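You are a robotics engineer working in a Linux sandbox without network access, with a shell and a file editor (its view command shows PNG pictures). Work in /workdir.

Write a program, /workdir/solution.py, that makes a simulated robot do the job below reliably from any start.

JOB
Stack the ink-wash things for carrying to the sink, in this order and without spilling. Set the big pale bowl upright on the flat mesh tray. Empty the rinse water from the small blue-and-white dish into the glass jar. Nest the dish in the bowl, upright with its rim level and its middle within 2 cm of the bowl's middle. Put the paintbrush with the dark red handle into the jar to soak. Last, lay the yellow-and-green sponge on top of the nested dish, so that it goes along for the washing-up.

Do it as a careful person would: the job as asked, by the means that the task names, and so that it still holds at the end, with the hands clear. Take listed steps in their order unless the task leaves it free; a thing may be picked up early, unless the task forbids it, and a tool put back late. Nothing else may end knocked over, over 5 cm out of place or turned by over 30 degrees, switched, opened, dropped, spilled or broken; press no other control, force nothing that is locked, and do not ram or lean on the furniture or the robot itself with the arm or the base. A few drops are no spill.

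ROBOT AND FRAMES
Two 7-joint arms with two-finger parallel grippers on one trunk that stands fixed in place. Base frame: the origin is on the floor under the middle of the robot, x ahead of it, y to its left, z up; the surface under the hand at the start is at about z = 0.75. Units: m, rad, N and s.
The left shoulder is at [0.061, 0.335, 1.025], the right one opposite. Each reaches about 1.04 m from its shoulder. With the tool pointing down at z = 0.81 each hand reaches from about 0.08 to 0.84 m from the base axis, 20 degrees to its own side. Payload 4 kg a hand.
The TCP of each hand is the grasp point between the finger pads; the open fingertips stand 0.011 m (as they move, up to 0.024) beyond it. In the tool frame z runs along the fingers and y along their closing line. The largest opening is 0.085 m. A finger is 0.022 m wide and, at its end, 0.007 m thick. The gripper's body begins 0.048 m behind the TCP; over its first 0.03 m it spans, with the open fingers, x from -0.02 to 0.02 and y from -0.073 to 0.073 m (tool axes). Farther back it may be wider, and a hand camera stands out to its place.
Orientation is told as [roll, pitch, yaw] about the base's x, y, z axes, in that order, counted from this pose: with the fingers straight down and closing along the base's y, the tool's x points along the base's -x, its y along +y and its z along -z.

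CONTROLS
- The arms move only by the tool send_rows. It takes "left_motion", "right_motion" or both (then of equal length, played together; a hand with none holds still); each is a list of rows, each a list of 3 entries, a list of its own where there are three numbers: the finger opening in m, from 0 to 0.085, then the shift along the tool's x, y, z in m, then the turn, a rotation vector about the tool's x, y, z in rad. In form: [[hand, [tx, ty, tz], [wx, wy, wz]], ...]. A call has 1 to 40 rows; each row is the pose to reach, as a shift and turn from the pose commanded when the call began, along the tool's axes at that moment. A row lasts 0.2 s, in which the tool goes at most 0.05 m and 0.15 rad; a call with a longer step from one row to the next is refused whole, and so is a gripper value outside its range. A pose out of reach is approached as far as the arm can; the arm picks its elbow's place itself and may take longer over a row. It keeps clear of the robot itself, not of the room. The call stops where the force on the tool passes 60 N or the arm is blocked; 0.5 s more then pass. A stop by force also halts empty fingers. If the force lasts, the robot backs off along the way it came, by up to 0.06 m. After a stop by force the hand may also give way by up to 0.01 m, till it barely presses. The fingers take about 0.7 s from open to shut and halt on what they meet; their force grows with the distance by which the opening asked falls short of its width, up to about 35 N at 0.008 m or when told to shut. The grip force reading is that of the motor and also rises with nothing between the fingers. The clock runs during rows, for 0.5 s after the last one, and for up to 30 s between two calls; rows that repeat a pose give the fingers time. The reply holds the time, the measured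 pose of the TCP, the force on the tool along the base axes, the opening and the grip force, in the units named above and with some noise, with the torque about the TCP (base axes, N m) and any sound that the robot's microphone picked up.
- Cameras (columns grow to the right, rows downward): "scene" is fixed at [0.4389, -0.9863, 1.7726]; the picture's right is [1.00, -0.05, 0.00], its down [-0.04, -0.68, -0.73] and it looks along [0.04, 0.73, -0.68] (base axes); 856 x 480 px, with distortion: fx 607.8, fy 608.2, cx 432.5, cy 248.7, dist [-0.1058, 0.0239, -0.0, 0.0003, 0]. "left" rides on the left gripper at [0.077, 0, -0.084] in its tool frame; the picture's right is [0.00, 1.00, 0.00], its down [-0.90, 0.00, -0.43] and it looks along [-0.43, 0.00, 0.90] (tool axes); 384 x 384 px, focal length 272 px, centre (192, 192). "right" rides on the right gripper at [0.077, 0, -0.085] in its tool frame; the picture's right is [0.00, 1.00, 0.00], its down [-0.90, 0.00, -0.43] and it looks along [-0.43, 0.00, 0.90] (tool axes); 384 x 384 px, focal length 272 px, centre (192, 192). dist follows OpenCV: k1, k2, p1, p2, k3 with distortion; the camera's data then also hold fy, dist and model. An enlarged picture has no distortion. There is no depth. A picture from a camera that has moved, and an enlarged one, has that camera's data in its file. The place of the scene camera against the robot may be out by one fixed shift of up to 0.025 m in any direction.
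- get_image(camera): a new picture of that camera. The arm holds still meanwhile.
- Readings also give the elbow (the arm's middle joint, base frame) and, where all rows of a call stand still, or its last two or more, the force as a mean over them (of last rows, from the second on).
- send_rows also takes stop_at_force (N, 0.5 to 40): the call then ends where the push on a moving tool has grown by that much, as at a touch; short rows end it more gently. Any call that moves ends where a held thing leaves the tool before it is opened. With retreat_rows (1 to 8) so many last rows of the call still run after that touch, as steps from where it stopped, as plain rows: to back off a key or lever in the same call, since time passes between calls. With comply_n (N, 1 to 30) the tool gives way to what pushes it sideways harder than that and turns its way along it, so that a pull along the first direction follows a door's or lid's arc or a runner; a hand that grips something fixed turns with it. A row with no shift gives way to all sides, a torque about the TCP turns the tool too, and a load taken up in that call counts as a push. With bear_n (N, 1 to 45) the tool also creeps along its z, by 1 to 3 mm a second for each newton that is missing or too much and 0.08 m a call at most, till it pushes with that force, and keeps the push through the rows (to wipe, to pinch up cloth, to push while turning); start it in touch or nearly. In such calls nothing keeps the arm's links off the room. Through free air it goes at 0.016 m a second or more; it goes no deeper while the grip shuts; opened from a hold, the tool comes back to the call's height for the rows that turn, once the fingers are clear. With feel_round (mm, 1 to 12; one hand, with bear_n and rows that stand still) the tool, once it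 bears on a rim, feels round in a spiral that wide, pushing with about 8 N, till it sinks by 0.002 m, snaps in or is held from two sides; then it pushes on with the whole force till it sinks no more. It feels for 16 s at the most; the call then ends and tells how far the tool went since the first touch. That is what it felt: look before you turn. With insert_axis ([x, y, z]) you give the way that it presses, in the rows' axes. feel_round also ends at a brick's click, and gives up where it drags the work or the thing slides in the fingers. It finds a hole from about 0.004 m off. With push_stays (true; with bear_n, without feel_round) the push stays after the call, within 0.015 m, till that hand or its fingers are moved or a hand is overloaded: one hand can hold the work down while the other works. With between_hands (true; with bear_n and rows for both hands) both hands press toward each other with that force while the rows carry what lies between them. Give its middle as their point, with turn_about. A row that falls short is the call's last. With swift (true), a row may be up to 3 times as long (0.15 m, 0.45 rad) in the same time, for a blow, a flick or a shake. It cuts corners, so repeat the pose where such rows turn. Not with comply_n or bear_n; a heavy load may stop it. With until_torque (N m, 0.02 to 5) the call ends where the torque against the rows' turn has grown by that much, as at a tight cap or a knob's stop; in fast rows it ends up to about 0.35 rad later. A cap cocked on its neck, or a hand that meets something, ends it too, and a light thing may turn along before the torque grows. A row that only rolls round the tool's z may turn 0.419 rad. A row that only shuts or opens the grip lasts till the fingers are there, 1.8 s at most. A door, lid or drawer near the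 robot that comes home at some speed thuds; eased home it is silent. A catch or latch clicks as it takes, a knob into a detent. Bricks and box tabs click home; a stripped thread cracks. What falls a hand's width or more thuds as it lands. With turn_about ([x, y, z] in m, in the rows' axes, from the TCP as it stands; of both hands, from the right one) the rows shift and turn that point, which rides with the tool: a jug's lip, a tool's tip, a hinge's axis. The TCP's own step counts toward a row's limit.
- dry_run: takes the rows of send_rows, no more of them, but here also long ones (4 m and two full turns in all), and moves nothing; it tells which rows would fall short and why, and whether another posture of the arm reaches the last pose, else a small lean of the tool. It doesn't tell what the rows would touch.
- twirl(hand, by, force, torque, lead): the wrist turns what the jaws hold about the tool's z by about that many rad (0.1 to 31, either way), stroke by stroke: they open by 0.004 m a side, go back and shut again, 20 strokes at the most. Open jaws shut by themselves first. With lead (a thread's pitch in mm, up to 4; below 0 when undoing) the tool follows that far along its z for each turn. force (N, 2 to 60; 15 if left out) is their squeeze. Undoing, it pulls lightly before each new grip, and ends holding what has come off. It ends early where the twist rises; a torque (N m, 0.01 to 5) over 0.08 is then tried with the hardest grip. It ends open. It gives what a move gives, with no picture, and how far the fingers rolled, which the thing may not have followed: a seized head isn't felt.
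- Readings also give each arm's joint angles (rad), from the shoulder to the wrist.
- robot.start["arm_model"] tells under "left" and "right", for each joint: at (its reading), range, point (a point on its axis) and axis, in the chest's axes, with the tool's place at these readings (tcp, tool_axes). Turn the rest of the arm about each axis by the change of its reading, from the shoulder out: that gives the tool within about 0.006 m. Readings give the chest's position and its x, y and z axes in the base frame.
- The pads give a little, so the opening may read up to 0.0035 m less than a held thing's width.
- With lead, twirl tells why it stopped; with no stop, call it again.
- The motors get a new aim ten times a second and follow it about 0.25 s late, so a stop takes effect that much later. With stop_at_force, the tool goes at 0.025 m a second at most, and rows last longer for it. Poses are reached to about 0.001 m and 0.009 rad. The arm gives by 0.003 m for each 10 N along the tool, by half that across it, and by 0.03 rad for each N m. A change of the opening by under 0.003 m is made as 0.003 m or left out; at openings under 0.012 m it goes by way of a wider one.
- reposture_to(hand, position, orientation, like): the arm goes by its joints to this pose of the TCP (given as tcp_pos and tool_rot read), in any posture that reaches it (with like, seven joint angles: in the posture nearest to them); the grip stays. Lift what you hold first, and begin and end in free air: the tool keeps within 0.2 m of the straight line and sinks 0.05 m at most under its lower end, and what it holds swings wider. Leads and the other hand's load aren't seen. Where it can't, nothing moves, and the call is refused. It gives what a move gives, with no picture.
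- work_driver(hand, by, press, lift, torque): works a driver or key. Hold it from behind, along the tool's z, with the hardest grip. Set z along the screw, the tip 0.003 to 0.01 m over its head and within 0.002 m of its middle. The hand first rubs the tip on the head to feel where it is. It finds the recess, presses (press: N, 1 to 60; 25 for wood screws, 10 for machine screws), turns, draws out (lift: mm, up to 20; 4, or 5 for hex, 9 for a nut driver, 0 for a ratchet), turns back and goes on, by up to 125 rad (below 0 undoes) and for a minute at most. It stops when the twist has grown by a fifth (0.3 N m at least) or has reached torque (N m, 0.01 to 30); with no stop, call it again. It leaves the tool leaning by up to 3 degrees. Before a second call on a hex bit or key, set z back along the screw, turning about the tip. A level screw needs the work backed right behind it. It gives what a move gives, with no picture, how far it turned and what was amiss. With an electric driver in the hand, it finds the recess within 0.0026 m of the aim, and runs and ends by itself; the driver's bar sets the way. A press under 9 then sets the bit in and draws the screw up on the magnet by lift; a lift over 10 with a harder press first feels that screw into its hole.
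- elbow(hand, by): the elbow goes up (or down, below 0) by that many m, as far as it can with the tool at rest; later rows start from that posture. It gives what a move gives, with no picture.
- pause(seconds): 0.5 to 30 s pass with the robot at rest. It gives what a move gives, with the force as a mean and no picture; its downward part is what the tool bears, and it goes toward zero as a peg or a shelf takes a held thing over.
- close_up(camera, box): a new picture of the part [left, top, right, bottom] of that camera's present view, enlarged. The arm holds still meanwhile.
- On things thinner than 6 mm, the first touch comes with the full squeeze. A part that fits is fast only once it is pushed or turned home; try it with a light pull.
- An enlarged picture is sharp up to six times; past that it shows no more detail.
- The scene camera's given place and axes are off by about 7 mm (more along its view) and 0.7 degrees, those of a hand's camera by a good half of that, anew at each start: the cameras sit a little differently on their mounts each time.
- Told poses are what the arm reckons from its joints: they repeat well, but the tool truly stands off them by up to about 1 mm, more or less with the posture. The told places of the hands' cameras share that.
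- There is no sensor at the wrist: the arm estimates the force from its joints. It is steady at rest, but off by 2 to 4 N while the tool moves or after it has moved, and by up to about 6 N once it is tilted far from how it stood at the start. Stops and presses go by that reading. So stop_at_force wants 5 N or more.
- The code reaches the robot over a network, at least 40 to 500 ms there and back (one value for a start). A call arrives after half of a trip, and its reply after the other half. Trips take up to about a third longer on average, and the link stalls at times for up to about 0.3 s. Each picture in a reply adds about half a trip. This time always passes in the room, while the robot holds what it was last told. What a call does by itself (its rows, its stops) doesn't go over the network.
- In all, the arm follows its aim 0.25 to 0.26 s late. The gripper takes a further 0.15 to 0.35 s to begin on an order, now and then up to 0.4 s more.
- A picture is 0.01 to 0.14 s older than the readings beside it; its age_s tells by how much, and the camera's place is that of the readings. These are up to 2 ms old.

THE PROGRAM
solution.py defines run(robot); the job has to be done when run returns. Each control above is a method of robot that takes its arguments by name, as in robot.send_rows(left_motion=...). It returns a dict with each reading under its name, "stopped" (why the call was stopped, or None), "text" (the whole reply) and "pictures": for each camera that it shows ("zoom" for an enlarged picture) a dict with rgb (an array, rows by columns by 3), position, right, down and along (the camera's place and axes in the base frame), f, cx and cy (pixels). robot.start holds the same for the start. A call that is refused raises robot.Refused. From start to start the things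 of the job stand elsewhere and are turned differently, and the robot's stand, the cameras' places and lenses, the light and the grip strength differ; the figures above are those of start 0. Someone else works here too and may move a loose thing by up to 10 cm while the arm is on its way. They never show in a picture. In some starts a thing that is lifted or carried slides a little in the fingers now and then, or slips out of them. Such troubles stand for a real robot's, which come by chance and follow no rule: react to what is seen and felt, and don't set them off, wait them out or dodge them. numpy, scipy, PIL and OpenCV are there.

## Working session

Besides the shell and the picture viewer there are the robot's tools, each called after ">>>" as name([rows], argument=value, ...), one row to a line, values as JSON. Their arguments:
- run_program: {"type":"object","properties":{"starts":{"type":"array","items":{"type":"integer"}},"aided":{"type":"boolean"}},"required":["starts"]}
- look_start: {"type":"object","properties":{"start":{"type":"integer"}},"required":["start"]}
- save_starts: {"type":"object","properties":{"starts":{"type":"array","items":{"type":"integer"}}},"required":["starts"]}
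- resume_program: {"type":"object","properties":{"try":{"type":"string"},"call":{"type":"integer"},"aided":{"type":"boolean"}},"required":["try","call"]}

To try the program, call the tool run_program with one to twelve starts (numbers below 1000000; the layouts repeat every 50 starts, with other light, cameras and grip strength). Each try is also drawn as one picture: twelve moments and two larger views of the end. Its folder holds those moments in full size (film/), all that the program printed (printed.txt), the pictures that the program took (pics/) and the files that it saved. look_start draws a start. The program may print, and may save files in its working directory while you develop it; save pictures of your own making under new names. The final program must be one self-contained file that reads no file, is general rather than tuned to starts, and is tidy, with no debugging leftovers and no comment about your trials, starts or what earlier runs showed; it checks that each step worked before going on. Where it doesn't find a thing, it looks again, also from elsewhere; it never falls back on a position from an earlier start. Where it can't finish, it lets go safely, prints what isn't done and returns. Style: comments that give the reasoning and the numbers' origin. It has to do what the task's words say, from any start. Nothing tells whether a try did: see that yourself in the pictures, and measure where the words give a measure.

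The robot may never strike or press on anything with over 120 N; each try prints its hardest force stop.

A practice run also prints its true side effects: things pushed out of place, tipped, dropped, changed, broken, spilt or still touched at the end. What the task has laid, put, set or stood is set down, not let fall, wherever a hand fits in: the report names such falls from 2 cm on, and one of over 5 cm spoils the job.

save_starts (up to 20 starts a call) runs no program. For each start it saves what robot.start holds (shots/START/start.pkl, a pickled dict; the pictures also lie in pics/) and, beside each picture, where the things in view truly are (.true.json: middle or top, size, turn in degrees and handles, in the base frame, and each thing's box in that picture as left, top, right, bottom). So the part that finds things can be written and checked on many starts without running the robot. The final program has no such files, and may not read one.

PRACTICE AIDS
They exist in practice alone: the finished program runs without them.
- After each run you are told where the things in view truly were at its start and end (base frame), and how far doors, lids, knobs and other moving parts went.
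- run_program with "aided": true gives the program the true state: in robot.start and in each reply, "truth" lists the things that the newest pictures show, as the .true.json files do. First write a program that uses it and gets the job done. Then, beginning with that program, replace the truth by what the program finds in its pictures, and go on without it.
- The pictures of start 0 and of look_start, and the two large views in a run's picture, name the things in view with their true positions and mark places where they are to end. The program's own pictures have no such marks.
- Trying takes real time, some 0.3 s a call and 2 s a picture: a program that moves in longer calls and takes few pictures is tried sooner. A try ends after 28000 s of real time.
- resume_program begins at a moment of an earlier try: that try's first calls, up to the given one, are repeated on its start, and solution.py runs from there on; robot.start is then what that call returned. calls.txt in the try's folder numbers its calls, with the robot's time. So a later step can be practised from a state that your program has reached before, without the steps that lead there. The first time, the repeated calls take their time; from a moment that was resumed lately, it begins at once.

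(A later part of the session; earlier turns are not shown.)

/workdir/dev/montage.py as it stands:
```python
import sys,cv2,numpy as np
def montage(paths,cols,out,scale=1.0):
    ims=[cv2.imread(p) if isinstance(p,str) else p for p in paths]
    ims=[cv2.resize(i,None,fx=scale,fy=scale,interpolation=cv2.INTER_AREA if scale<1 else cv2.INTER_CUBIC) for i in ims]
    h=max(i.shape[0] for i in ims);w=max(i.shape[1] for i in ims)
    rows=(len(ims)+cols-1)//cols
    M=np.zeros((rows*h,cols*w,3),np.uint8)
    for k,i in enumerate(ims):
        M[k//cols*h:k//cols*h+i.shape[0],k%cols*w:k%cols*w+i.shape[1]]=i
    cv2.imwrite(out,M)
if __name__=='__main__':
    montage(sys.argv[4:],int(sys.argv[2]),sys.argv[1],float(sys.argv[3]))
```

View /workdir/dev/m1.png

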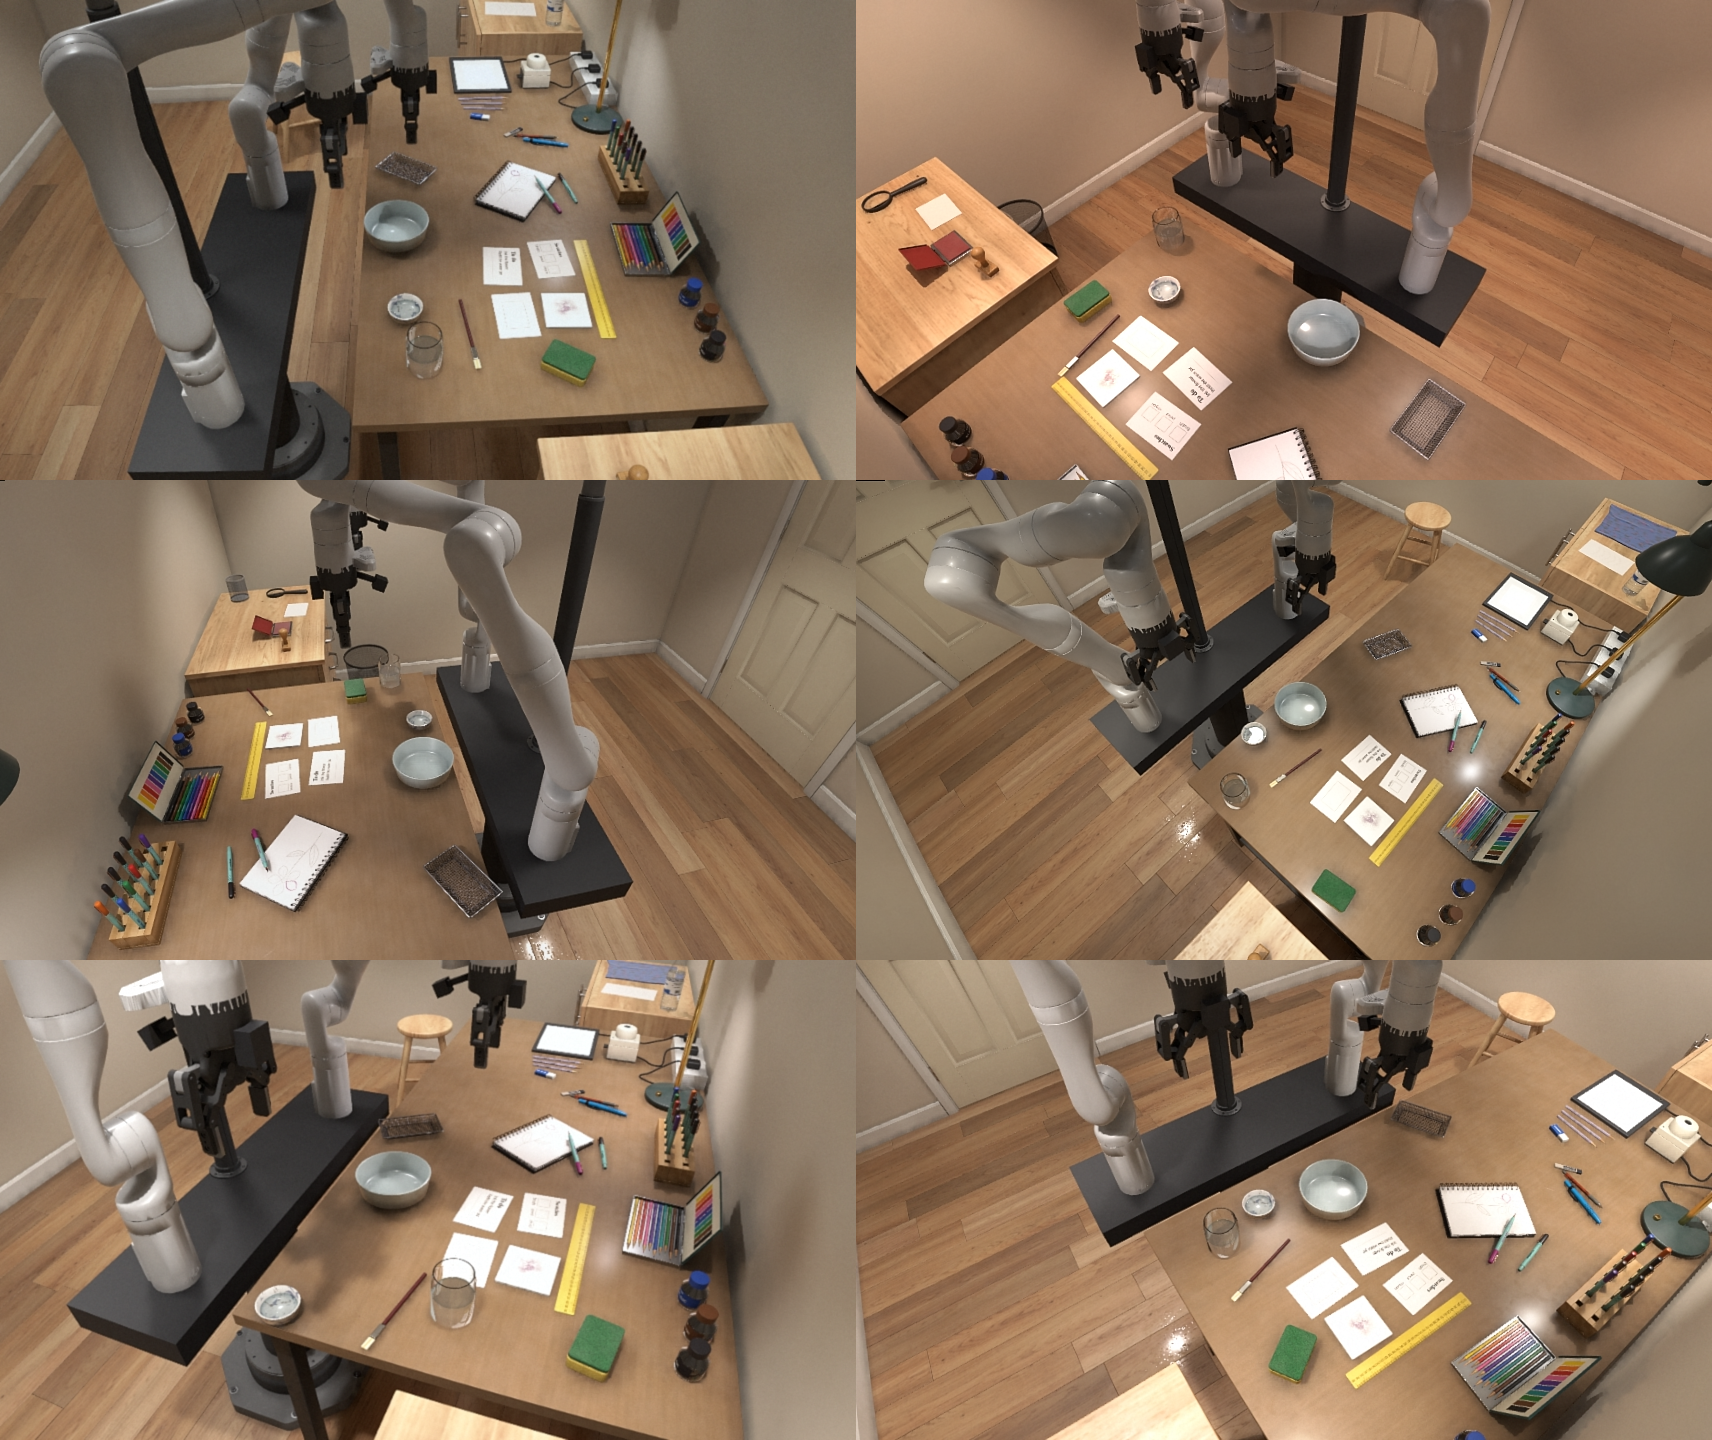

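View /workdir/dev/m2.png

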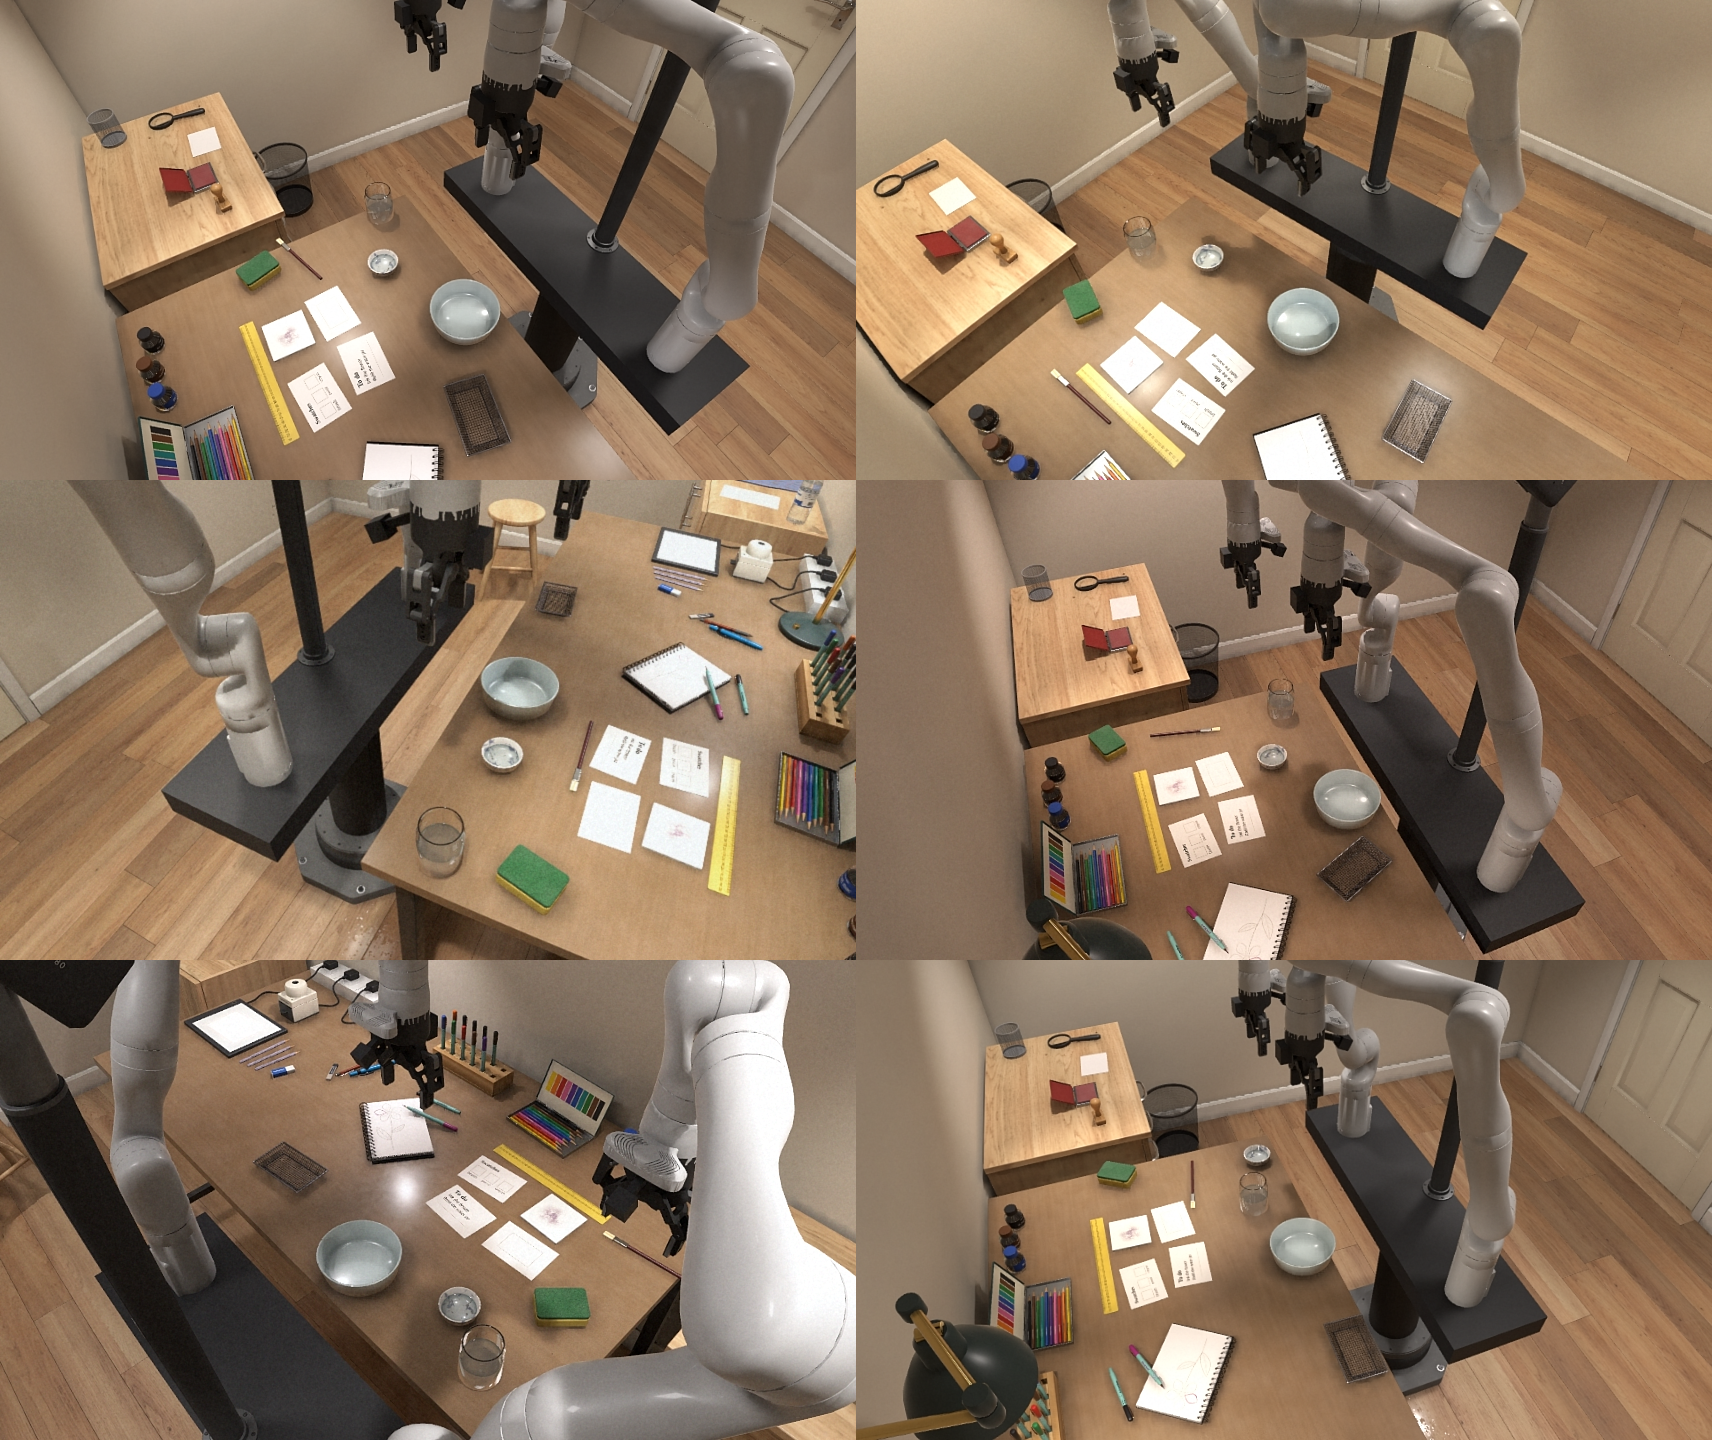

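```bash
cd /workdir; cat > dev/base.py <<'E'
import numpy as np, pickle, time
from scipy.spatial.transform import Rotation as Rot
R0=np.diag([-1.,1,-1])
def rpy2R(r): return Rot.from_euler('xyz',r).as_matrix()@R0
def R2rpy(R): return Rot.from_matrix(R@R0).as_euler('xyz')
def rv(v): return Rot.from_rotvec(v).as_matrix()
class Bot:
    def __init__(s,robot):
        s.r=robot; s.last=robot.start; s.grip={h:min(0.085,robot.start[h+'_opening']) for h in('left','right')}; s.log=[]; s.truth={}
        s.upd(robot.start)
    def upd(s,rep):
        if 'left_tcp_pos' in rep: s.last=rep
        for t in rep.get('truth') or []:
            if 'centre' in t: s.truth[t['name']]=t
        return rep
    def pose(s,h): return np.array(s.last[h+'_tcp_pos']),rpy2R(s.last[h+'_tool_rot'])
    def rows(s,h,poses,grip=None):
        p0,Ra=s.pose(h)
        if grip is not None: s.grip[h]=grip
        return [[s.grip[h],(Ra.T@(p-p0)).tolist(),Rot.from_matrix(Ra.T@R).as_rotvec().tolist()] for p,R in poses]
    def path(s,h,poses,grip=None,**kw):
        for i in range(0,len(poses),40):
            rep=s.upd(s.r.send_rows(**{h+'_motion':s.rows(h,poses[i:i+40],grip)},**kw))
            if rep['stopped']: print('STOP',rep['stopped']); break
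        return rep
    def move(s,h,p,R=None,grip=None,step=0.04,turn=0.12,**kw):
        p0,Ra=s.pose(h); p=np.array(p,float)
        if R is None: R=Ra
        w=Rot.from_matrix(R@Ra.T).as_rotvec()
        n=max(1,int(np.ceil(max(np.linalg.norm(p-p0)/step,np.linalg.norm(w)/turn))))
        rep=s.path(h,[(p0+(p-p0)*k/n,rv(w*k/n)@Ra) for k in range(1,n+1)],grip,**kw)
        q,Rb=s.pose(h)
        print(h,'move',np.round(p,3),'err',np.round(q-p,4),round(float(np.linalg.norm(Rot.from_matrix(R@Rb.T).as_rotvec())),3),'J',s.last[h+'_joint angles'],'F',s.last[h+'_wrist_force'],'op',s.last[h+'_opening'],'t',s.last['t'])
        return rep
    def shot(s,cam,box=None,tag=''):
        rep=s.r.get_image(camera=cam) if box is None else s.r.close_up(camera=cam,box=[int(b) for b in box])
        s.upd(rep)
        pic=rep['pictures']['zoom' if box is not None else cam]
        s.log.append(dict(tag=tag,cam=cam,box=box,pic=pic,state={k:v for k,v in s.last.items() if k not in('pictures','text','arm_model')},truth=dict(s.truth)))
        return pic,rep
    def save(s,name='log.pkl'): pickle.dump(s.log,open(name,'wb'))
def proj(pic,P):
    d=np.array(P)-pic['position']; z=d@pic['along']
    return np.array([pic['cx']+pic['f']*(d@pic['right'])/z,pic['cy']+pic['f']*(d@pic['down'])/z]),z
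E
cat > dev/ex1.py <<'E'
def run(robot):
    b=Bot(robot)
    T=b.truth
    def zoom(cam,name,size):
        pic,rep=b.shot(cam,tag=name)
        uv,z=proj(pic,T[name]['centre']); r=pic['f']*size/z/2
        H,W=pic['rgb'].shape[:2]
        box=[max(0,uv[0]-r),max(0,uv[1]-r),min(W,uv[0]+r),min(H,uv[1]+r)]
        pic,rep=b.shot(cam,box,tag=name)
        return rep
    rep=zoom('scene','mesh tray',0.2)
    print(rep['text']); print({k:(v if k!='rgb' else v.shape) for k,v in rep['pictures']['zoom'].items()}); print(rep.keys())
    for n,sz in [('water bowl',0.2),('ink dish',0.1),('water jar',0.15)]: zoom('scene',n,sz)
    c=np.array(T['mesh tray']['centre'])
    rep=b.move('left',c+[0,0,0.15],R0); print(rep['text']); print(rep['pictures'].keys())
    zoom('left','mesh tray',0.2)
    c=np.array(T['water bowl']['centre'])
    b.move('left',c+[0,0,0.15],R0); zoom('left','water bowl',0.2)
    b.move('left',[0.4,0.4,1.05],R0)
    for n,sz in [('ink dish',0.1),('water jar',0.13),('wash brush',0.22),('sponge',0.13)]:
        c=np.array(T[n]['centre']); c[2]=0.93
        b.move('right',c,R0); zoom('right',n,sz)
    print(robot.dry_run(right_motion=[[0.085,[-0.3,0,0],[0,0,0]]])['text'])
    print(robot.dry_run(right_motion=[[0.085,[0.1,0,0],[0,0,0]]]))
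    b.save()
E
cat dev/base.py dev/ex1.py > solution.py
```

```text
(no output)
```

>>> run_program(starts=[0], aided=true)

```text
start 0: the program ran to its end; ended at 16 s after 29 calls; force stops 0; side effects: none; picture: runs/002_start0/film.png
truly, at the start (base frame, m): water bowl middle [0.405, 0.157, 0.775], turned -136.0 degrees; mesh tray middle [0.432, 0.429, 0.758], turned -35.0 degrees; ink dish middle [0.424, -0.107, 0.763], turned 48.0 degrees; water jar middle [0.462, -0.244, 0.797], turned 64.0 degrees; water bowl top [0.405, 0.157, 0.754], turned -136.0 degrees; wash brush middle [0.558, -0.168, 0.754], turned -83.0 degrees; sponge middle [0.75, -0.266, 0.766]; list card middle [0.655, 0.035, 0.751], turned -95.0 degrees
truly, at the end (base frame, m): water bowl middle [0.405, 0.157, 0.775], turned -136.0 degrees; mesh tray middle [0.432, 0.429, 0.758], turned -35.0 degrees; ink dish middle [0.424, -0.107, 0.763], turned 48.0 degrees; water jar middle [0.462, -0.244, 0.797], turned 64.0 degrees; water bowl top [0.405, 0.157, 0.754], turned -136.0 degrees; wash brush middle [0.558, -0.168, 0.754], turned -83.0 degrees; sponge middle [0.75, -0.266, 0.766]; mixing tile middle [0.778, -0.115, 0.753], turned -93.0 degrees; wash card middle [0.665, -0.12, 0.751], turned -88.0 degrees; ruler middle [0.858, -0.04, 0.751], turned -91.0 degrees; rubber stamp middle [0.79, -0.56, 0.839], turned -84.0 degrees; ink bottle cap middle [1.06, -0.25, 0.805], turned -112.0 degrees; bottle of black ink middle [1.06, -0.25, 0.779], turned -112.0 degrees; ink bottle cap middle [1.075, -0.175, 0.805], turned -100.0 degrees; list card middle [0.655, 0.035, 0.751], turned -95.0 degrees; swatch card middle [0.775, 0.055, 0.751], turned -86.0 degrees
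truly, parts that move: flower page turns from 0 (shut) to 184 (open) degrees: -0 at the start, -0 to -0 on the way, -0 at the end; sketchbook cover turns from 0 (shut) to 90 (open) degrees: -0 at the start, -0 to -0 on the way, -0 at the end; fern page turns from 0 (shut) to 184 (open) degrees: -0 at the start, -0 to -0 on the way, -0 at the end; pencil button slides from 0 (shut) to 2 (open) mm: -0 at the start, -0 to -0 on the way, -0 at the end
he shoulder); short by 0.289 m and 0.0 rad; no clear posture reaches the last pose from here)
{'stopped': None, 'text': 'every row is in reach', 'every row is in reach': '', 'truth': [{'name': 'water bowl', 'centre': [0.405, 0.157, 0.775], 'size': [0.16, 0.156, 0.051], 'yaw': -136.0, 'tilt': 0, 'foot_top_z': [0.75, 0.801]}, {'name': 'mesh tray', 'centre': [0.432, 0.429, 0.758], 'size': [0.15, 0.09, 0.017], 'yaw': -35.0, 'tilt': 0, 'foot_top_z': [0.75, 0.767]}, {'name': 'ink dish', 'centre': [0.424, -0.107, 0.763], 'size': [0.076, 0.074, 0.027], 'yaw': 48.0, 'tilt': 0, 'foot_top_z': [0.75, 0.777]}, {'name': 'water jar', 'centre': [0.462, -0.244, 0.797], 'size': [0.074, 0.074, 0.095], 'yaw': 64.0, 'tilt': 0, 'foot_top_z': [0.75, 0.845]}, {'name': 'water bowl', 'top': [0.405, 0.157, 0.754], 'size': [0.098, 0.098], 'yaw': -136.0}, {'name': 'wash brush', 'centre': [0.558, -0.168, 0.754], 'size': [0.19, 0.012, 0.008], 'yaw': -83.0, 'tilt': 0, 'foot_top_z': [0.75, 0.758]}, {'name': 'sponge', 'centre': [0.75, -0.266, 0.766], 'corners': [[0.804, -0.267, 0.767], [0.73, -0.216, 0.753], [0.696, -0.266, 0.767], [0.77, -0.316, 0.779]], 'top_z': 0.782}, {'name': 'mixing tile', 'centre': [0.778, -0.115, 0.753], 'size': [0.1, 0.1, 0.007], 'yaw': -93.0, 'tilt': 0, 'foot_top_z': [0.75, 0.757]}, {'name': 'wash card', 'centre': [0.665, -0.12, 0.751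], 'size': [0.127, 0.089, 0.001], 'yaw': -88.0, 'tilt': 0, 'foot_top_z': [0.75, 0.751]}, {'name': 'ruler', 'centre': [0.858, -0.04, 0.751], 'size': [0.312, 0.034, 0.003], 'yaw': -91.0, 'tilt': 0, 'foot_top_z': [0.75, 0.753]}, {'name': 'rubber stamp', 'centre': [0.79, -0.56, 0.839], 'size': [0.062, 0.032, 0.078], 'yaw': -84.0, 'tilt': 0, 'foot_top_z': [0.8, 0.878], 'handles': [[0.79, -0.56, 0.861]]}, {'name': 'ink bottle cap', 'centre': [1.06, -0.25, 0.805], 'size': [0.033, 0.033, 0.014], 'yaw': -112.0, 'tilt': 0, 'foot_top_z': [0.798, 0.811]}, {'name': 'bottle of black ink', 'centre': [1.06, -0.25, 0.779], 'size': [0.046, 0.046, 0.058], 'yaw': -112.0, 'tilt': 0, 'foot_top_z': [0.75, 0.808]}, {'name': 'ink bottle cap', 'centre': [1.075, -0.175, 0.805], 'size': [0.033, 0.033, 0.014], 'yaw': -100.0, 'tilt': 0, 'foot_top_z': [0.798, 0.811]}, {'name': 'list card', 'centre': [0.655, 0.035, 0.751], 'size': [0.127, 0.089, 0.001], 'yaw': -95.0, 'tilt': 0, 'foot_top_z': [0.75, 0.751]}, {'name': 'swatch card', 'centre': [0.775, 0.055, 0.751], 'size': [0.127, 0.089, 0.001], 'yaw': -86.0, 'tilt': 0, 'foot_top_z': [0.75, 0.751]}], 'pictures': {}}
```

```bash
cd /workdir; ls runs/002_start0 runs/002_start0/pics; cut -c1-400 runs/002_start0/printed.txt | head -80; cat runs/002_start0/calls.txt | head -40
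```

```text
runs/002_start0:
calls.txt
film
film.png
log.pkl
pics
printed.txt
solution.py

runs/002_start0/pics:
000_left.json
000_left.png
000_right.json
000_right.png
000_scene.json
000_scene.png
001_scene.json
001_scene.png
002_zoom.json
002_zoom.png
003_scene.json
003_scene.png
004_zoom.json
004_zoom.png
005_scene.json
005_scene.png
006_zoom.json
006_zoom.png
007_scene.json
007_scene.png
008_zoom.json
008_zoom.png
010_left.json
010_left.png
011_zoom.json
011_zoom.png
014_left.json
014_left.png
015_zoom.json
015_zoom.png
018_right.json
018_right.png
019_zoom.json
019_zoom.png
022_right.json
022_right.png
023_zoom.json
023_zoom.png
025_right.json
025_right.png
026_zoom.json
026_zoom.png
028_right.json
028_right.png
029_zoom.json
029_zoom.png
6.81 times; it has an f, cx and cy of its own
{'position': array([ 0.4389, -0.9863,  1.7726]), 'right': array([ 0.9986, -0.0534,  0.    ]), 'down': array([-0.0364, -0.6801, -0.7322]), 'along': array([ 0.0391,  0.7312, -0.6811]), 'f': 4136.4, 'cx': 629.8, 'cy': 769.9, 'age_s': 0.024, 'rgb': (479, 856, 3)}
dict_keys(['stopped', 'text', '6.81 times; it has an f, cx and cy of its own', 'truth', 'pictures'])
left move [0.432 0.429 0.908] err [ 0.      0.0002 -0.0007] 0.004 J [-0.764, 0.443, -0.677, 1.902, 0.34, 0.915, 3.067] F [0.2, -0.1, -1.2] op 0.0853 t 3.6
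t: 3.6
left_tcp_pos: [0.432, 0.4292, 0.9073]
left_tool_rot: [-0.004, 0.0, -0.002]
left_wrist_force: [0.2, -0.1, -1.2]
left_torque: [-0.03, -0.16, -0.24]
left_opening: 0.0853
left_grip_force: 0.0
left_joint angles: [-0.764, 0.443, -0.677, 1.902, 0.34, 0.915, 3.067]
left_elbow: [0.1829, 0.4569, 1.4069]
right_tcp_pos: [0.3297, -0.1808, 1.2004]
right_tool_rot: [0.002, -0.001, -0.002]
right_wrist_force: [1.1, 0.9, -0.9]
right_torque: [-0.11, 0.17, 0.01]
right_opening: 0.0853
right_grip_force: 0.0
right_joint angles: [0.522, -0.002, 0.021, 1.365, 0.0, 1.775, 2.639]
right_elbow: [0.0619, -0.3351, 1.4459]
left joints allow a turn about the tool's z of: [0.873, -6.283]
chest position: [0.0, 0.0002, 1.0248]
chest axes: [[1.0, 0.0, 0.0], [0.0, 1.0, 0.0], [0.0, 0.0, 1.0]]
dict_keys([])
left move [0.405 0.157 0.925] err [ 0.     -0.0008 -0.0004] 0.009 J [-0.105, 0.447, -0.792, 1.866, 0.386, 0.991, 2.283] F [0.2, -0.1, -0.5] op 0.0853 t 5.9
left move [0.4  0.4  1.05] err [ 0.0006  0.0018 -0.0012] 0.007 J [-1.157, 0.279, -1.189, 1.71, 0.262, 1.33, 3.063] F [0.7, -0.7, -0.8] op 0.0853 t 8.5
right move [ 0.424 -0.107  0.93 ] err [-0.0001 -0.0001  0.0002] 0.003 J [0.55, 0.401, 0.003, 1.751, -0.002, 0.991, 2.594] F [2.4, -0.7, 0.4] op 0.0853 t 10.6
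right move [ 0.462 -0.244  0.93 ] err [ 0.0008 -0.0001 -0.0009] 0.005 J [0.218, 0.37, 0.019, 1.805, -0.014, 0.965, 2.951] F [1.5, -0.1, -0.3] op 0.0853 t 12.2
right move [ 0.558 -0.168  0.93 ] err [-0.0002  0.001  -0.0005] 0.002 J [0.335, 0.602, 0.037, 1.401, -0.023, 1.138, 2.845] F [2.7, 0.8, -0.5] op 0.0853 t 13.8
right move [ 0.75  -0.266  0.93 ] err [-0.0004 -0.0005  0.0017] 0.007 J [0.099, 1.131, 0.058, 0.319, -0.047, 1.693, 3.063] F [1.7, 2.1, 1.8] op 0.0853 t 15.9
right hand would fall short: row 1 (row 1: joint 4, 7 at its end (1 is at the shoulder); short by 0.289 m and 0.0 rad; no clear posture reaches the last pose from here)
{'stopped': None, 'text': 'every row is in reach', 'every row is in reach': '', 'truth': [{'name': 'water bowl', 'centre': [0.405, 0.157, 0.775], 'size': [0.16, 0.156, 0.051], 'yaw': -136.0, 'tilt': 0, 'foot_top_z': [0.75, 0.801]}, {'name': 'mesh tray', 'centre': [0.432, 0.429, 0.758], 'size': [0.15, 0.09, 0.017], 'yaw': -35.0, 'tilt': 0, 'foot_top_z': [0.75, 0.767]}, {'name': 'ink dish', 'centre'
1 0.1 s get_image
2 0.2 s close_up
3 0.4 s get_image
4 0.5 s close_up
5 0.6 s get_image
6 0.7 s close_up
7 0.8 s get_image
8 1.0 s close_up
9 3.6 s send_rows
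10 3.8 s get_image
11 3.9 s close_up
12 5.9 s send_rows
13 6.0 s get_image
14 6.1 s close_up
15 8.5 s send_rows
16 10.6 s send_rows
17 10.7 s get_image
18 10.8 s close_up
19 12.2 s send_rows
20 12.2 s get_image
21 12.3 s close_up
22 13.8 s send_rows
23 13.8 s get_image
24 13.9 s close_up
25 15.9 s send_rows
26 16.0 s get_image
27 16.1 s close_up
28 16.2 s dry_run
29 16.2 s dry_run
```

```bash
cd /workdir; P=runs/002_start0/pics; python3 -c "
import cv2,glob
for f in sorted(glob.glob('$P/*zoom.png')): print(f,cv2.imread(f).shape, open(f[:-3]+'json').read()[-80:])"; head -3 runs/002_start0/printed.txt | cut -c1-300; python3 dev/montage.py dev/m1.png 2 0.8 $P/00{2,4,6,8}_zoom.png; python3 dev/montage.py dev/m2.png 3 1 $P/0{11,15,19,23,26,29}_zoom.png
```

```text
runs/002_start0/pics/002_zoom.png (479, 856, 3) 0.0391, 0.7312, -0.6811], "f": 4136.4, "cx": 629.8, "cy": 769.9, "age_s": 0.024}
runs/002_start0/pics/004_zoom.png (479, 856, 3) 0.0391, 0.7312, -0.6811], "f": 3634.3, "cx": 658.7, "cy": 351.5, "age_s": 0.022}
runs/002_start0/pics/006_zoom.png (479, 856, 3) .0391, 0.7312, -0.6811], "f": 6300.5, "cx": 724.3, "cy": -428.3, "age_s": 0.019}
runs/002_start0/pics/008_zoom.png (479, 856, 3) .0391, 0.7312, -0.6811], "f": 3794.9, "cx": 484.8, "cy": -414.6, "age_s": 0.013}
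runs/002_start0/pics/011_zoom.png (384, 384, 3) 0.4298, -0.0011, -0.9029], "f": 470.9, "cx": 193.7, "cy": 252.5, "age_s": 0.031}
runs/002_start0/pics/015_zoom.png (384, 384, 3) [0.4294, 0.0056, -0.9031], "f": 468.8, "cx": 194.6, "cy": 251.4, "age_s": 0.018}
runs/002_start0/pics/019_zoom.png (384, 384, 3) [0.4294, -0.0014, -0.9031], "f": 995.6, "cx": 192.0, "cy": 340.1, "age_s": 0.04}
runs/002_start0/pics/023_zoom.png (384, 384, 3) : [0.431, 0.003, -0.9024], "f": 674.5, "cx": 193.2, "cy": 265.1, "age_s": 0.041}
runs/002_start0/pics/026_zoom.png (384, 384, 3) [0.4302, 0.0009, -0.9027], "f": 466.7, "cx": 194.6, "cy": 265.7, "age_s": 0.027}
runs/002_start0/pics/029_zoom.png (384, 384, 3) 0.4286, -0.0042, -0.9035], "f": 763.1, "cx": 187.8, "cy": 304.1, "age_s": 0.027}
6.81 times; it has an f, cx and cy of its own
{'position': array([ 0.4389, -0.9863,  1.7726]), 'right': array([ 0.9986, -0.0534,  0.    ]), 'down': array([-0.0364, -0.6801, -0.7322]), 'along': array([ 0.0391,  0.7312, -0.6811]), 'f': 4136.4, 'cx': 629.8, 'cy': 769.9, 'age_s': 0.024, 'rgb': (479, 856, 3)}
dict_keys(['stopped', 'text', '6.81 times; it has an f, cx and cy of its own', 'truth', 'pictures'])
```

View /workdir/dev/m1.png

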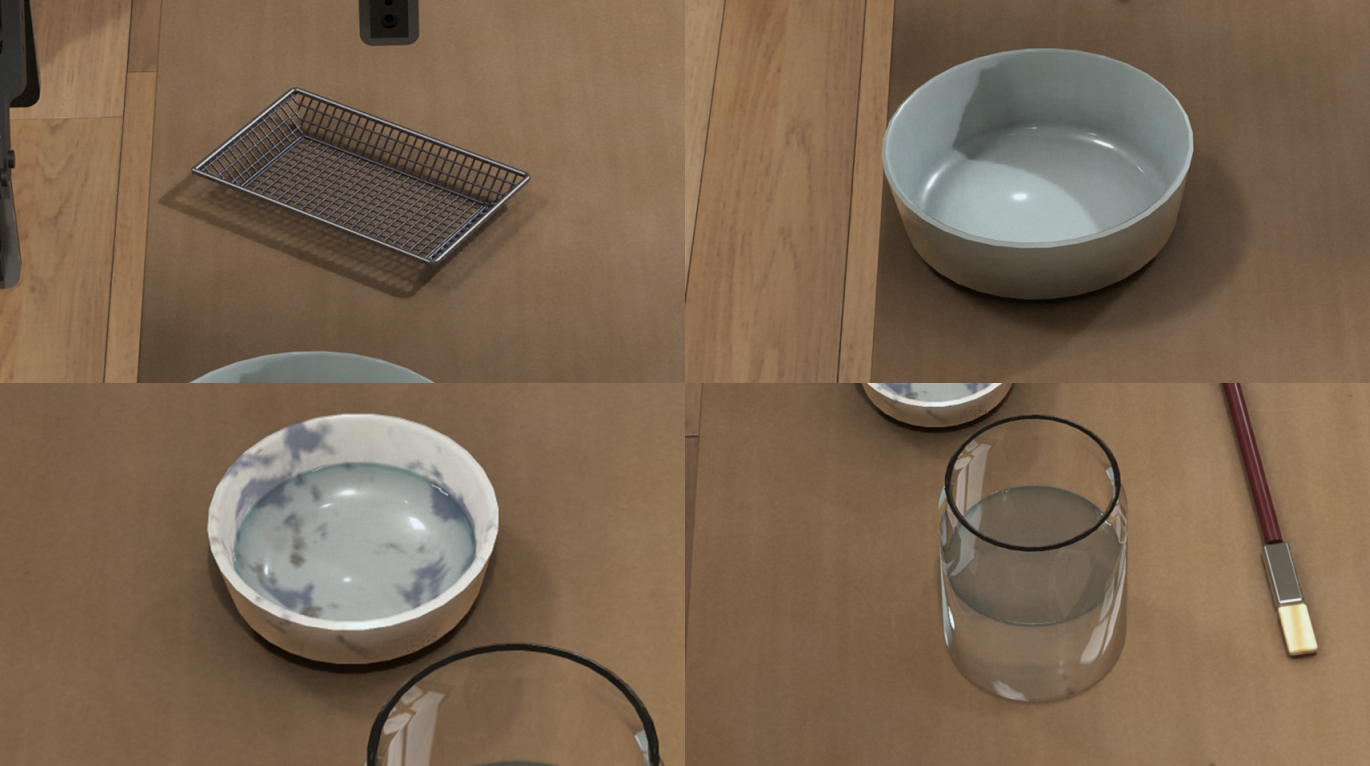

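View /workdir/dev/m2.png

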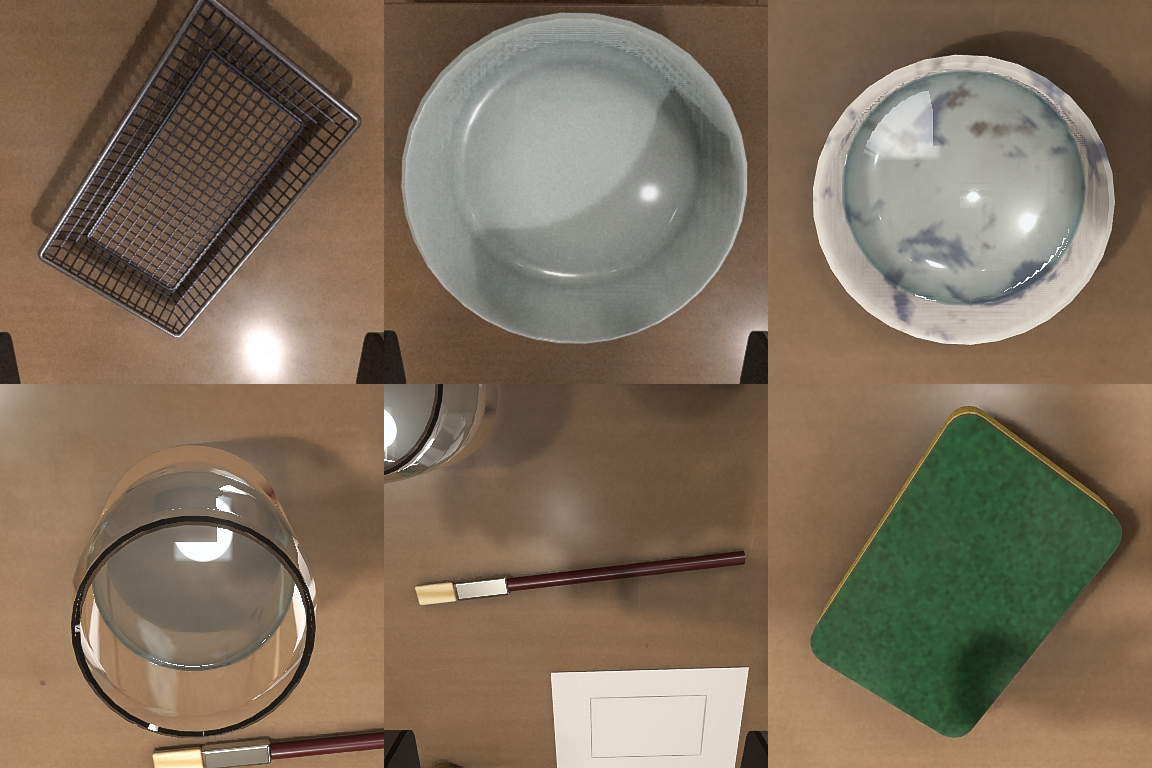

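```bash
cd /workdir; cat > dev/base.py <<'E'
import numpy as np, pickle, time
from scipy.spatial.transform import Rotation as Rot
R0=np.diag([-1.,1,-1])
def rpy2R(r): return Rot.from_euler('xyz',r).as_matrix()@R0
def rv(v): return Rot.from_rotvec(v).as_matrix()
SH={'left':np.array([0.06,0.33,1.025]),'right':np.array([0.06,-0.33,1.025])}
def az(h,p): return np.arctan2(p[1]-SH[h][1],p[0]-SH[h][0])
def midyaw(h,p): return az(h,p)+(np.pi if h=='left' else -np.pi)
def near(a,ref,per=2*np.pi): return a+per*np.round((ref-a)/per)
class Bot:
    def __init__(s,robot):
        s.r=robot; s.last=robot.start; s.grip={h:min(0.085,robot.start[h+'_opening']) for h in('left','right')}; s.log=[]; s.truth={}
        s.ang={h:np.array(robot.start[h+'_tool_rot']) for h in s.grip}
        s.upd(robot.start)
    def upd(s,rep):
        if 'left_tcp_pos' in rep: s.last=rep
        if rep.get('pictures'):
          for t in rep.get('truth') or []:
            if 'centre' in t: s.truth[t['name']]=t
        return rep
    def pose(s,h): return np.array(s.last[h+'_tcp_pos']),rpy2R(s.last[h+'_tool_rot'])
    def rows(s,h,poses,grip=None):
        p0,Ra=s.pose(h)
        if grip is not None: s.grip[h]=grip
        return [[s.grip[h],(Ra.T@(p-p0)).tolist(),Rot.from_matrix(Ra.T@rpy2R(a)).as_rotvec().tolist()] for p,a in poses]
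    def path(s,h,poses,grip=None,**kw):
        for i in range(0,len(poses),40):
            rep=s.upd(s.r.send_rows(**{h+'_motion':s.rows(h,poses[i:i+40],grip)},**kw))
            s.ang[h]=np.array(poses[i:i+40][-1][1])
            extra=[l for l in rep['text'].split('\n') if not l.startswith(('left_','right_','chest','t:','left joints','right joints'))]
            if extra: print('   TEXT',extra)
            if rep['stopped']: print('   STOP',rep['stopped']); break
        p,a=poses[-1]; q,Rb=s.pose(h)
        print(h,np.round(p,3),np.round(a,2),'err',np.round(q-p,4),round(float(np.linalg.norm(Rot.from_matrix(rpy2R(a)@Rb.T).as_rotvec())),3),'J',np.round(s.last[h+'_joint angles'],2),'F',s.last[h+'_wrist_force'],'op',s.last[h+'_opening'],s.last[h+'_grip_force'],'t',s.last['t'])
        return rep
    def move(s,h,p,a=None,grip=None,step=0.04,turn=0.12,ease=False,**kw):
        p0,Ra=s.pose(h); p=np.array(p,float); a0=s.ang[h]
        a=a0 if a is None else np.array(a,float)
        n=max(np.linalg.norm(p-p0)/step,np.abs(a-a0).sum()/turn)
        n=max(1,int(np.ceil(n*(1.5 if ease else 1))))
        u=np.arange(1,n+1)/n
        if ease: u=u*u*(3-2*u)
        return s.path(h,[(p0+(p-p0)*k,a0+(a-a0)*k) for k in u],grip,**kw)
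    def fingers(s,h,g,n=3):
        s.grip[h]=g
        rep=s.upd(s.r.send_rows(**{h+'_motion':[[g,[0,0,0],[0,0,0]]]*n}))
        print(h,'fingers',g,'->',rep[h+'_opening'],rep[h+'_grip_force'],'F',rep[h+'_wrist_force'],rep[h+'_torque'],rep[h+'_tcp_pos'],rep['stopped'])
    def shot(s,cam,box=None,tag=''):
        rep=s.r.get_image(camera=cam) if box is None else s.r.close_up(camera=cam,box=[int(b) for b in box])
        s.upd(rep)
        pic=rep['pictures']['zoom' if box is not None else cam]
        s.log.append(dict(tag=tag,cam=cam,box=box,pic=pic,state={k:v for k,v in s.last.items() if k not in('pictures','text','arm_model','truth')},truth=dict(s.truth)))
        return pic,rep
    def zoom(s,P,size,tag=''):
        pic=s.r.start['pictures']['scene'] if 'scene' in s.r.start['pictures'] else s.shot('scene')[0]
        uv,z=proj(pic,P); r=pic['f']*size/z/2
        H,W=pic['rgb'].shape[:2]
        return s.shot('scene',[max(0,uv[0]-r),max(0,uv[1]-r),min(W,uv[0]+r),min(H,uv[1]+r)],tag)
    def tell(s,n):
        t=s.truth[n]; print('   truth',n,t['centre'],'yaw',t.get('yaw'),'tilt',t.get('tilt'),t.get('foot_top_z'),{k:v for k,v in t.items() if k not in('name','centre','yaw','tilt','foot_top_z','size','box')})
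    def save(s,name='log.pkl'): pickle.dump(s.log,open(name,'wb'))
def proj(pic,P):
    d=np.array(P)-pic['position']; z=d@pic['along']
    return np.array([pic['cx']+pic['f']*(d@pic['right'])/z,pic['cy']+pic['f']*(d@pic['down'])/z]),z
E
cat > dev/ex2.py <<'E'
def run(robot):
    b=Bot(robot); T=b.truth
    try: job(b,T)
    finally: b.save()
def job(b,T):
    # side views of the right hand by the left camera
    b.move('right',[0.5,-0.2,0.95],[0,0,-np.pi/2])
    b.move('left',[0.45,0.22,1.0],[0,0,np.pi/2])
    b.move('left',[0.45,0.22,1.0],[0,1.0,np.pi/2+np.pi*0]) if False else None
    b.zoom([0.5,-0.2,1.07],0.36,'hand')
    b.move('right',[0.5,-0.2,0.95],[0,0,-np.pi])
    b.zoom([0.5,-0.2,1.07],0.36,'hand')
    b.move('right',[0.4,-0.3,1.05],[0,0,-np.pi])
    # bowl
    c=np.array(T['water bowl']['centre']); tr=np.array(T['mesh tray']['centre'])
    yaw=np.pi; roll=0.2
    ang=[roll,0,yaw]; R=rpy2R(ang); z=R[:,2]
    out=-np.array([z[0],z[1],0]); out/=np.linalg.norm(out)
    g=np.array([c[0],c[1],0.801])+out*0.0765+z*0.006
    b.move('left',g-z*0.07,ang,grip=0.04)
    b.shot('left',tag='bowl pre')
    b.move('left',g,step=0.02)
    b.fingers('left',0.0)
    b.zoom(c,0.25,'bowl gripped'); b.tell('water bowl')
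    b.move('left',g+[0,0,0.05],step=0.02)
    b.zoom(c+[0,0,0.05],0.25,'bowl lifted'); b.tell('water bowl')
    b.shot('left',tag='bowl held')
    off=b.pose('left')[0]-np.array(T['water bowl']['centre'])
    b.move('left',[tr[0]+off[0],tr[1]+off[1],g[2]+0.05],ease=True)
    b.zoom(tr+[0,0,0.05],0.25,'bowl over'); b.tell('water bowl')
    b.move('left',[tr[0]+off[0],tr[1]+off[1],g[2]],step=0.004,stop_at_force=5)
    b.zoom(tr+[0,0,0.03],0.25,'bowl down'); b.tell('water bowl')
    b.fingers('left',0.03)
    b.move('left',b.pose('left')[0]-z*0.07)
    b.zoom(tr+[0,0,0.03],0.25,'bowl left'); b.tell('water bowl'); b.tell('mesh tray')
    b.move('left',[0.4,0.45,1.0],[0,0,np.pi],grip=0.085)
    # dish
    c=np.array(T['ink dish']['centre']); jar=np.array(T['water jar']['centre'])
    lam=0.45
    yaw=az('right',jar)-np.pi/2
    g=np.array([c[0],c[1],0.773])
    ya=-np.pi
    b.move('right',g+[0,0,0.12],[0,lam,ya])
    b.shot('right',tag='dish pre')
    b.move('right',g+[0,0,0.035]); b.shot('right',tag='dish pre2')
    b.move('right',g,step=0.01)
    b.fingers('right',0.06)
    b.zoom(c,0.2,'dish gripped'); b.tell('ink dish')
    b.move('right',g+[0,0,0.11],step=0.02,ease=True)
    b.shot('right',tag='dish held'); b.tell('ink dish')
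    d=-np.array([np.cos(yaw),np.sin(yaw),0])
    def at(th):
        lip=np.array([jar[0],jar[1],0.845+0.036-0.02*min(1,th/1.4)])-d*0.008
        arm=0.036*(d*np.cos(th)-np.array([0,0,1])*np.sin(th))+0.004*(np.array([0,0,1])*np.cos(th)+d*np.sin(th))
        return lip-arm,np.array([0,lam-th,yaw])
    b.move('right',*at(0),step=0.02,ease=True)
    b.shot('right',tag='dish over'); b.tell('ink dish')
    for a0,a1 in [(0,0.5),(0.5,1.0),(1.0,1.75)]:
        b.path('right',[at(t) for t in np.arange(a0+0.05,a1+0.01,0.05)])
        b.zoom(jar+[0,0,0.07],0.22,'pour'); b.tell('ink dish'); b.tell('water jar')
        b.shot('right',tag='pouring')
    b.upd(b.r.pause(seconds=1.5))
    b.path('right',[at(t) for t in np.linspace(1.65,0,15)])
    b.shot('right',tag='dish empty'); b.tell('ink dish')
    b.move('right',[0.42,0.1,0.88],[0,lam,-np.pi])
    b.move('right',[0.42,0.1,0.79])
    b.move('right',[0.42,0.1,0.76],step=0.004,stop_at_force=5)
    b.fingers('right',0.085)
    b.move('right',[0.42,0.1,0.9]); b.shot('right',tag='dish down'); b.tell('ink dish')
E
cat dev/base.py dev/ex2.py > solution.py
```

```text
(no output)
```

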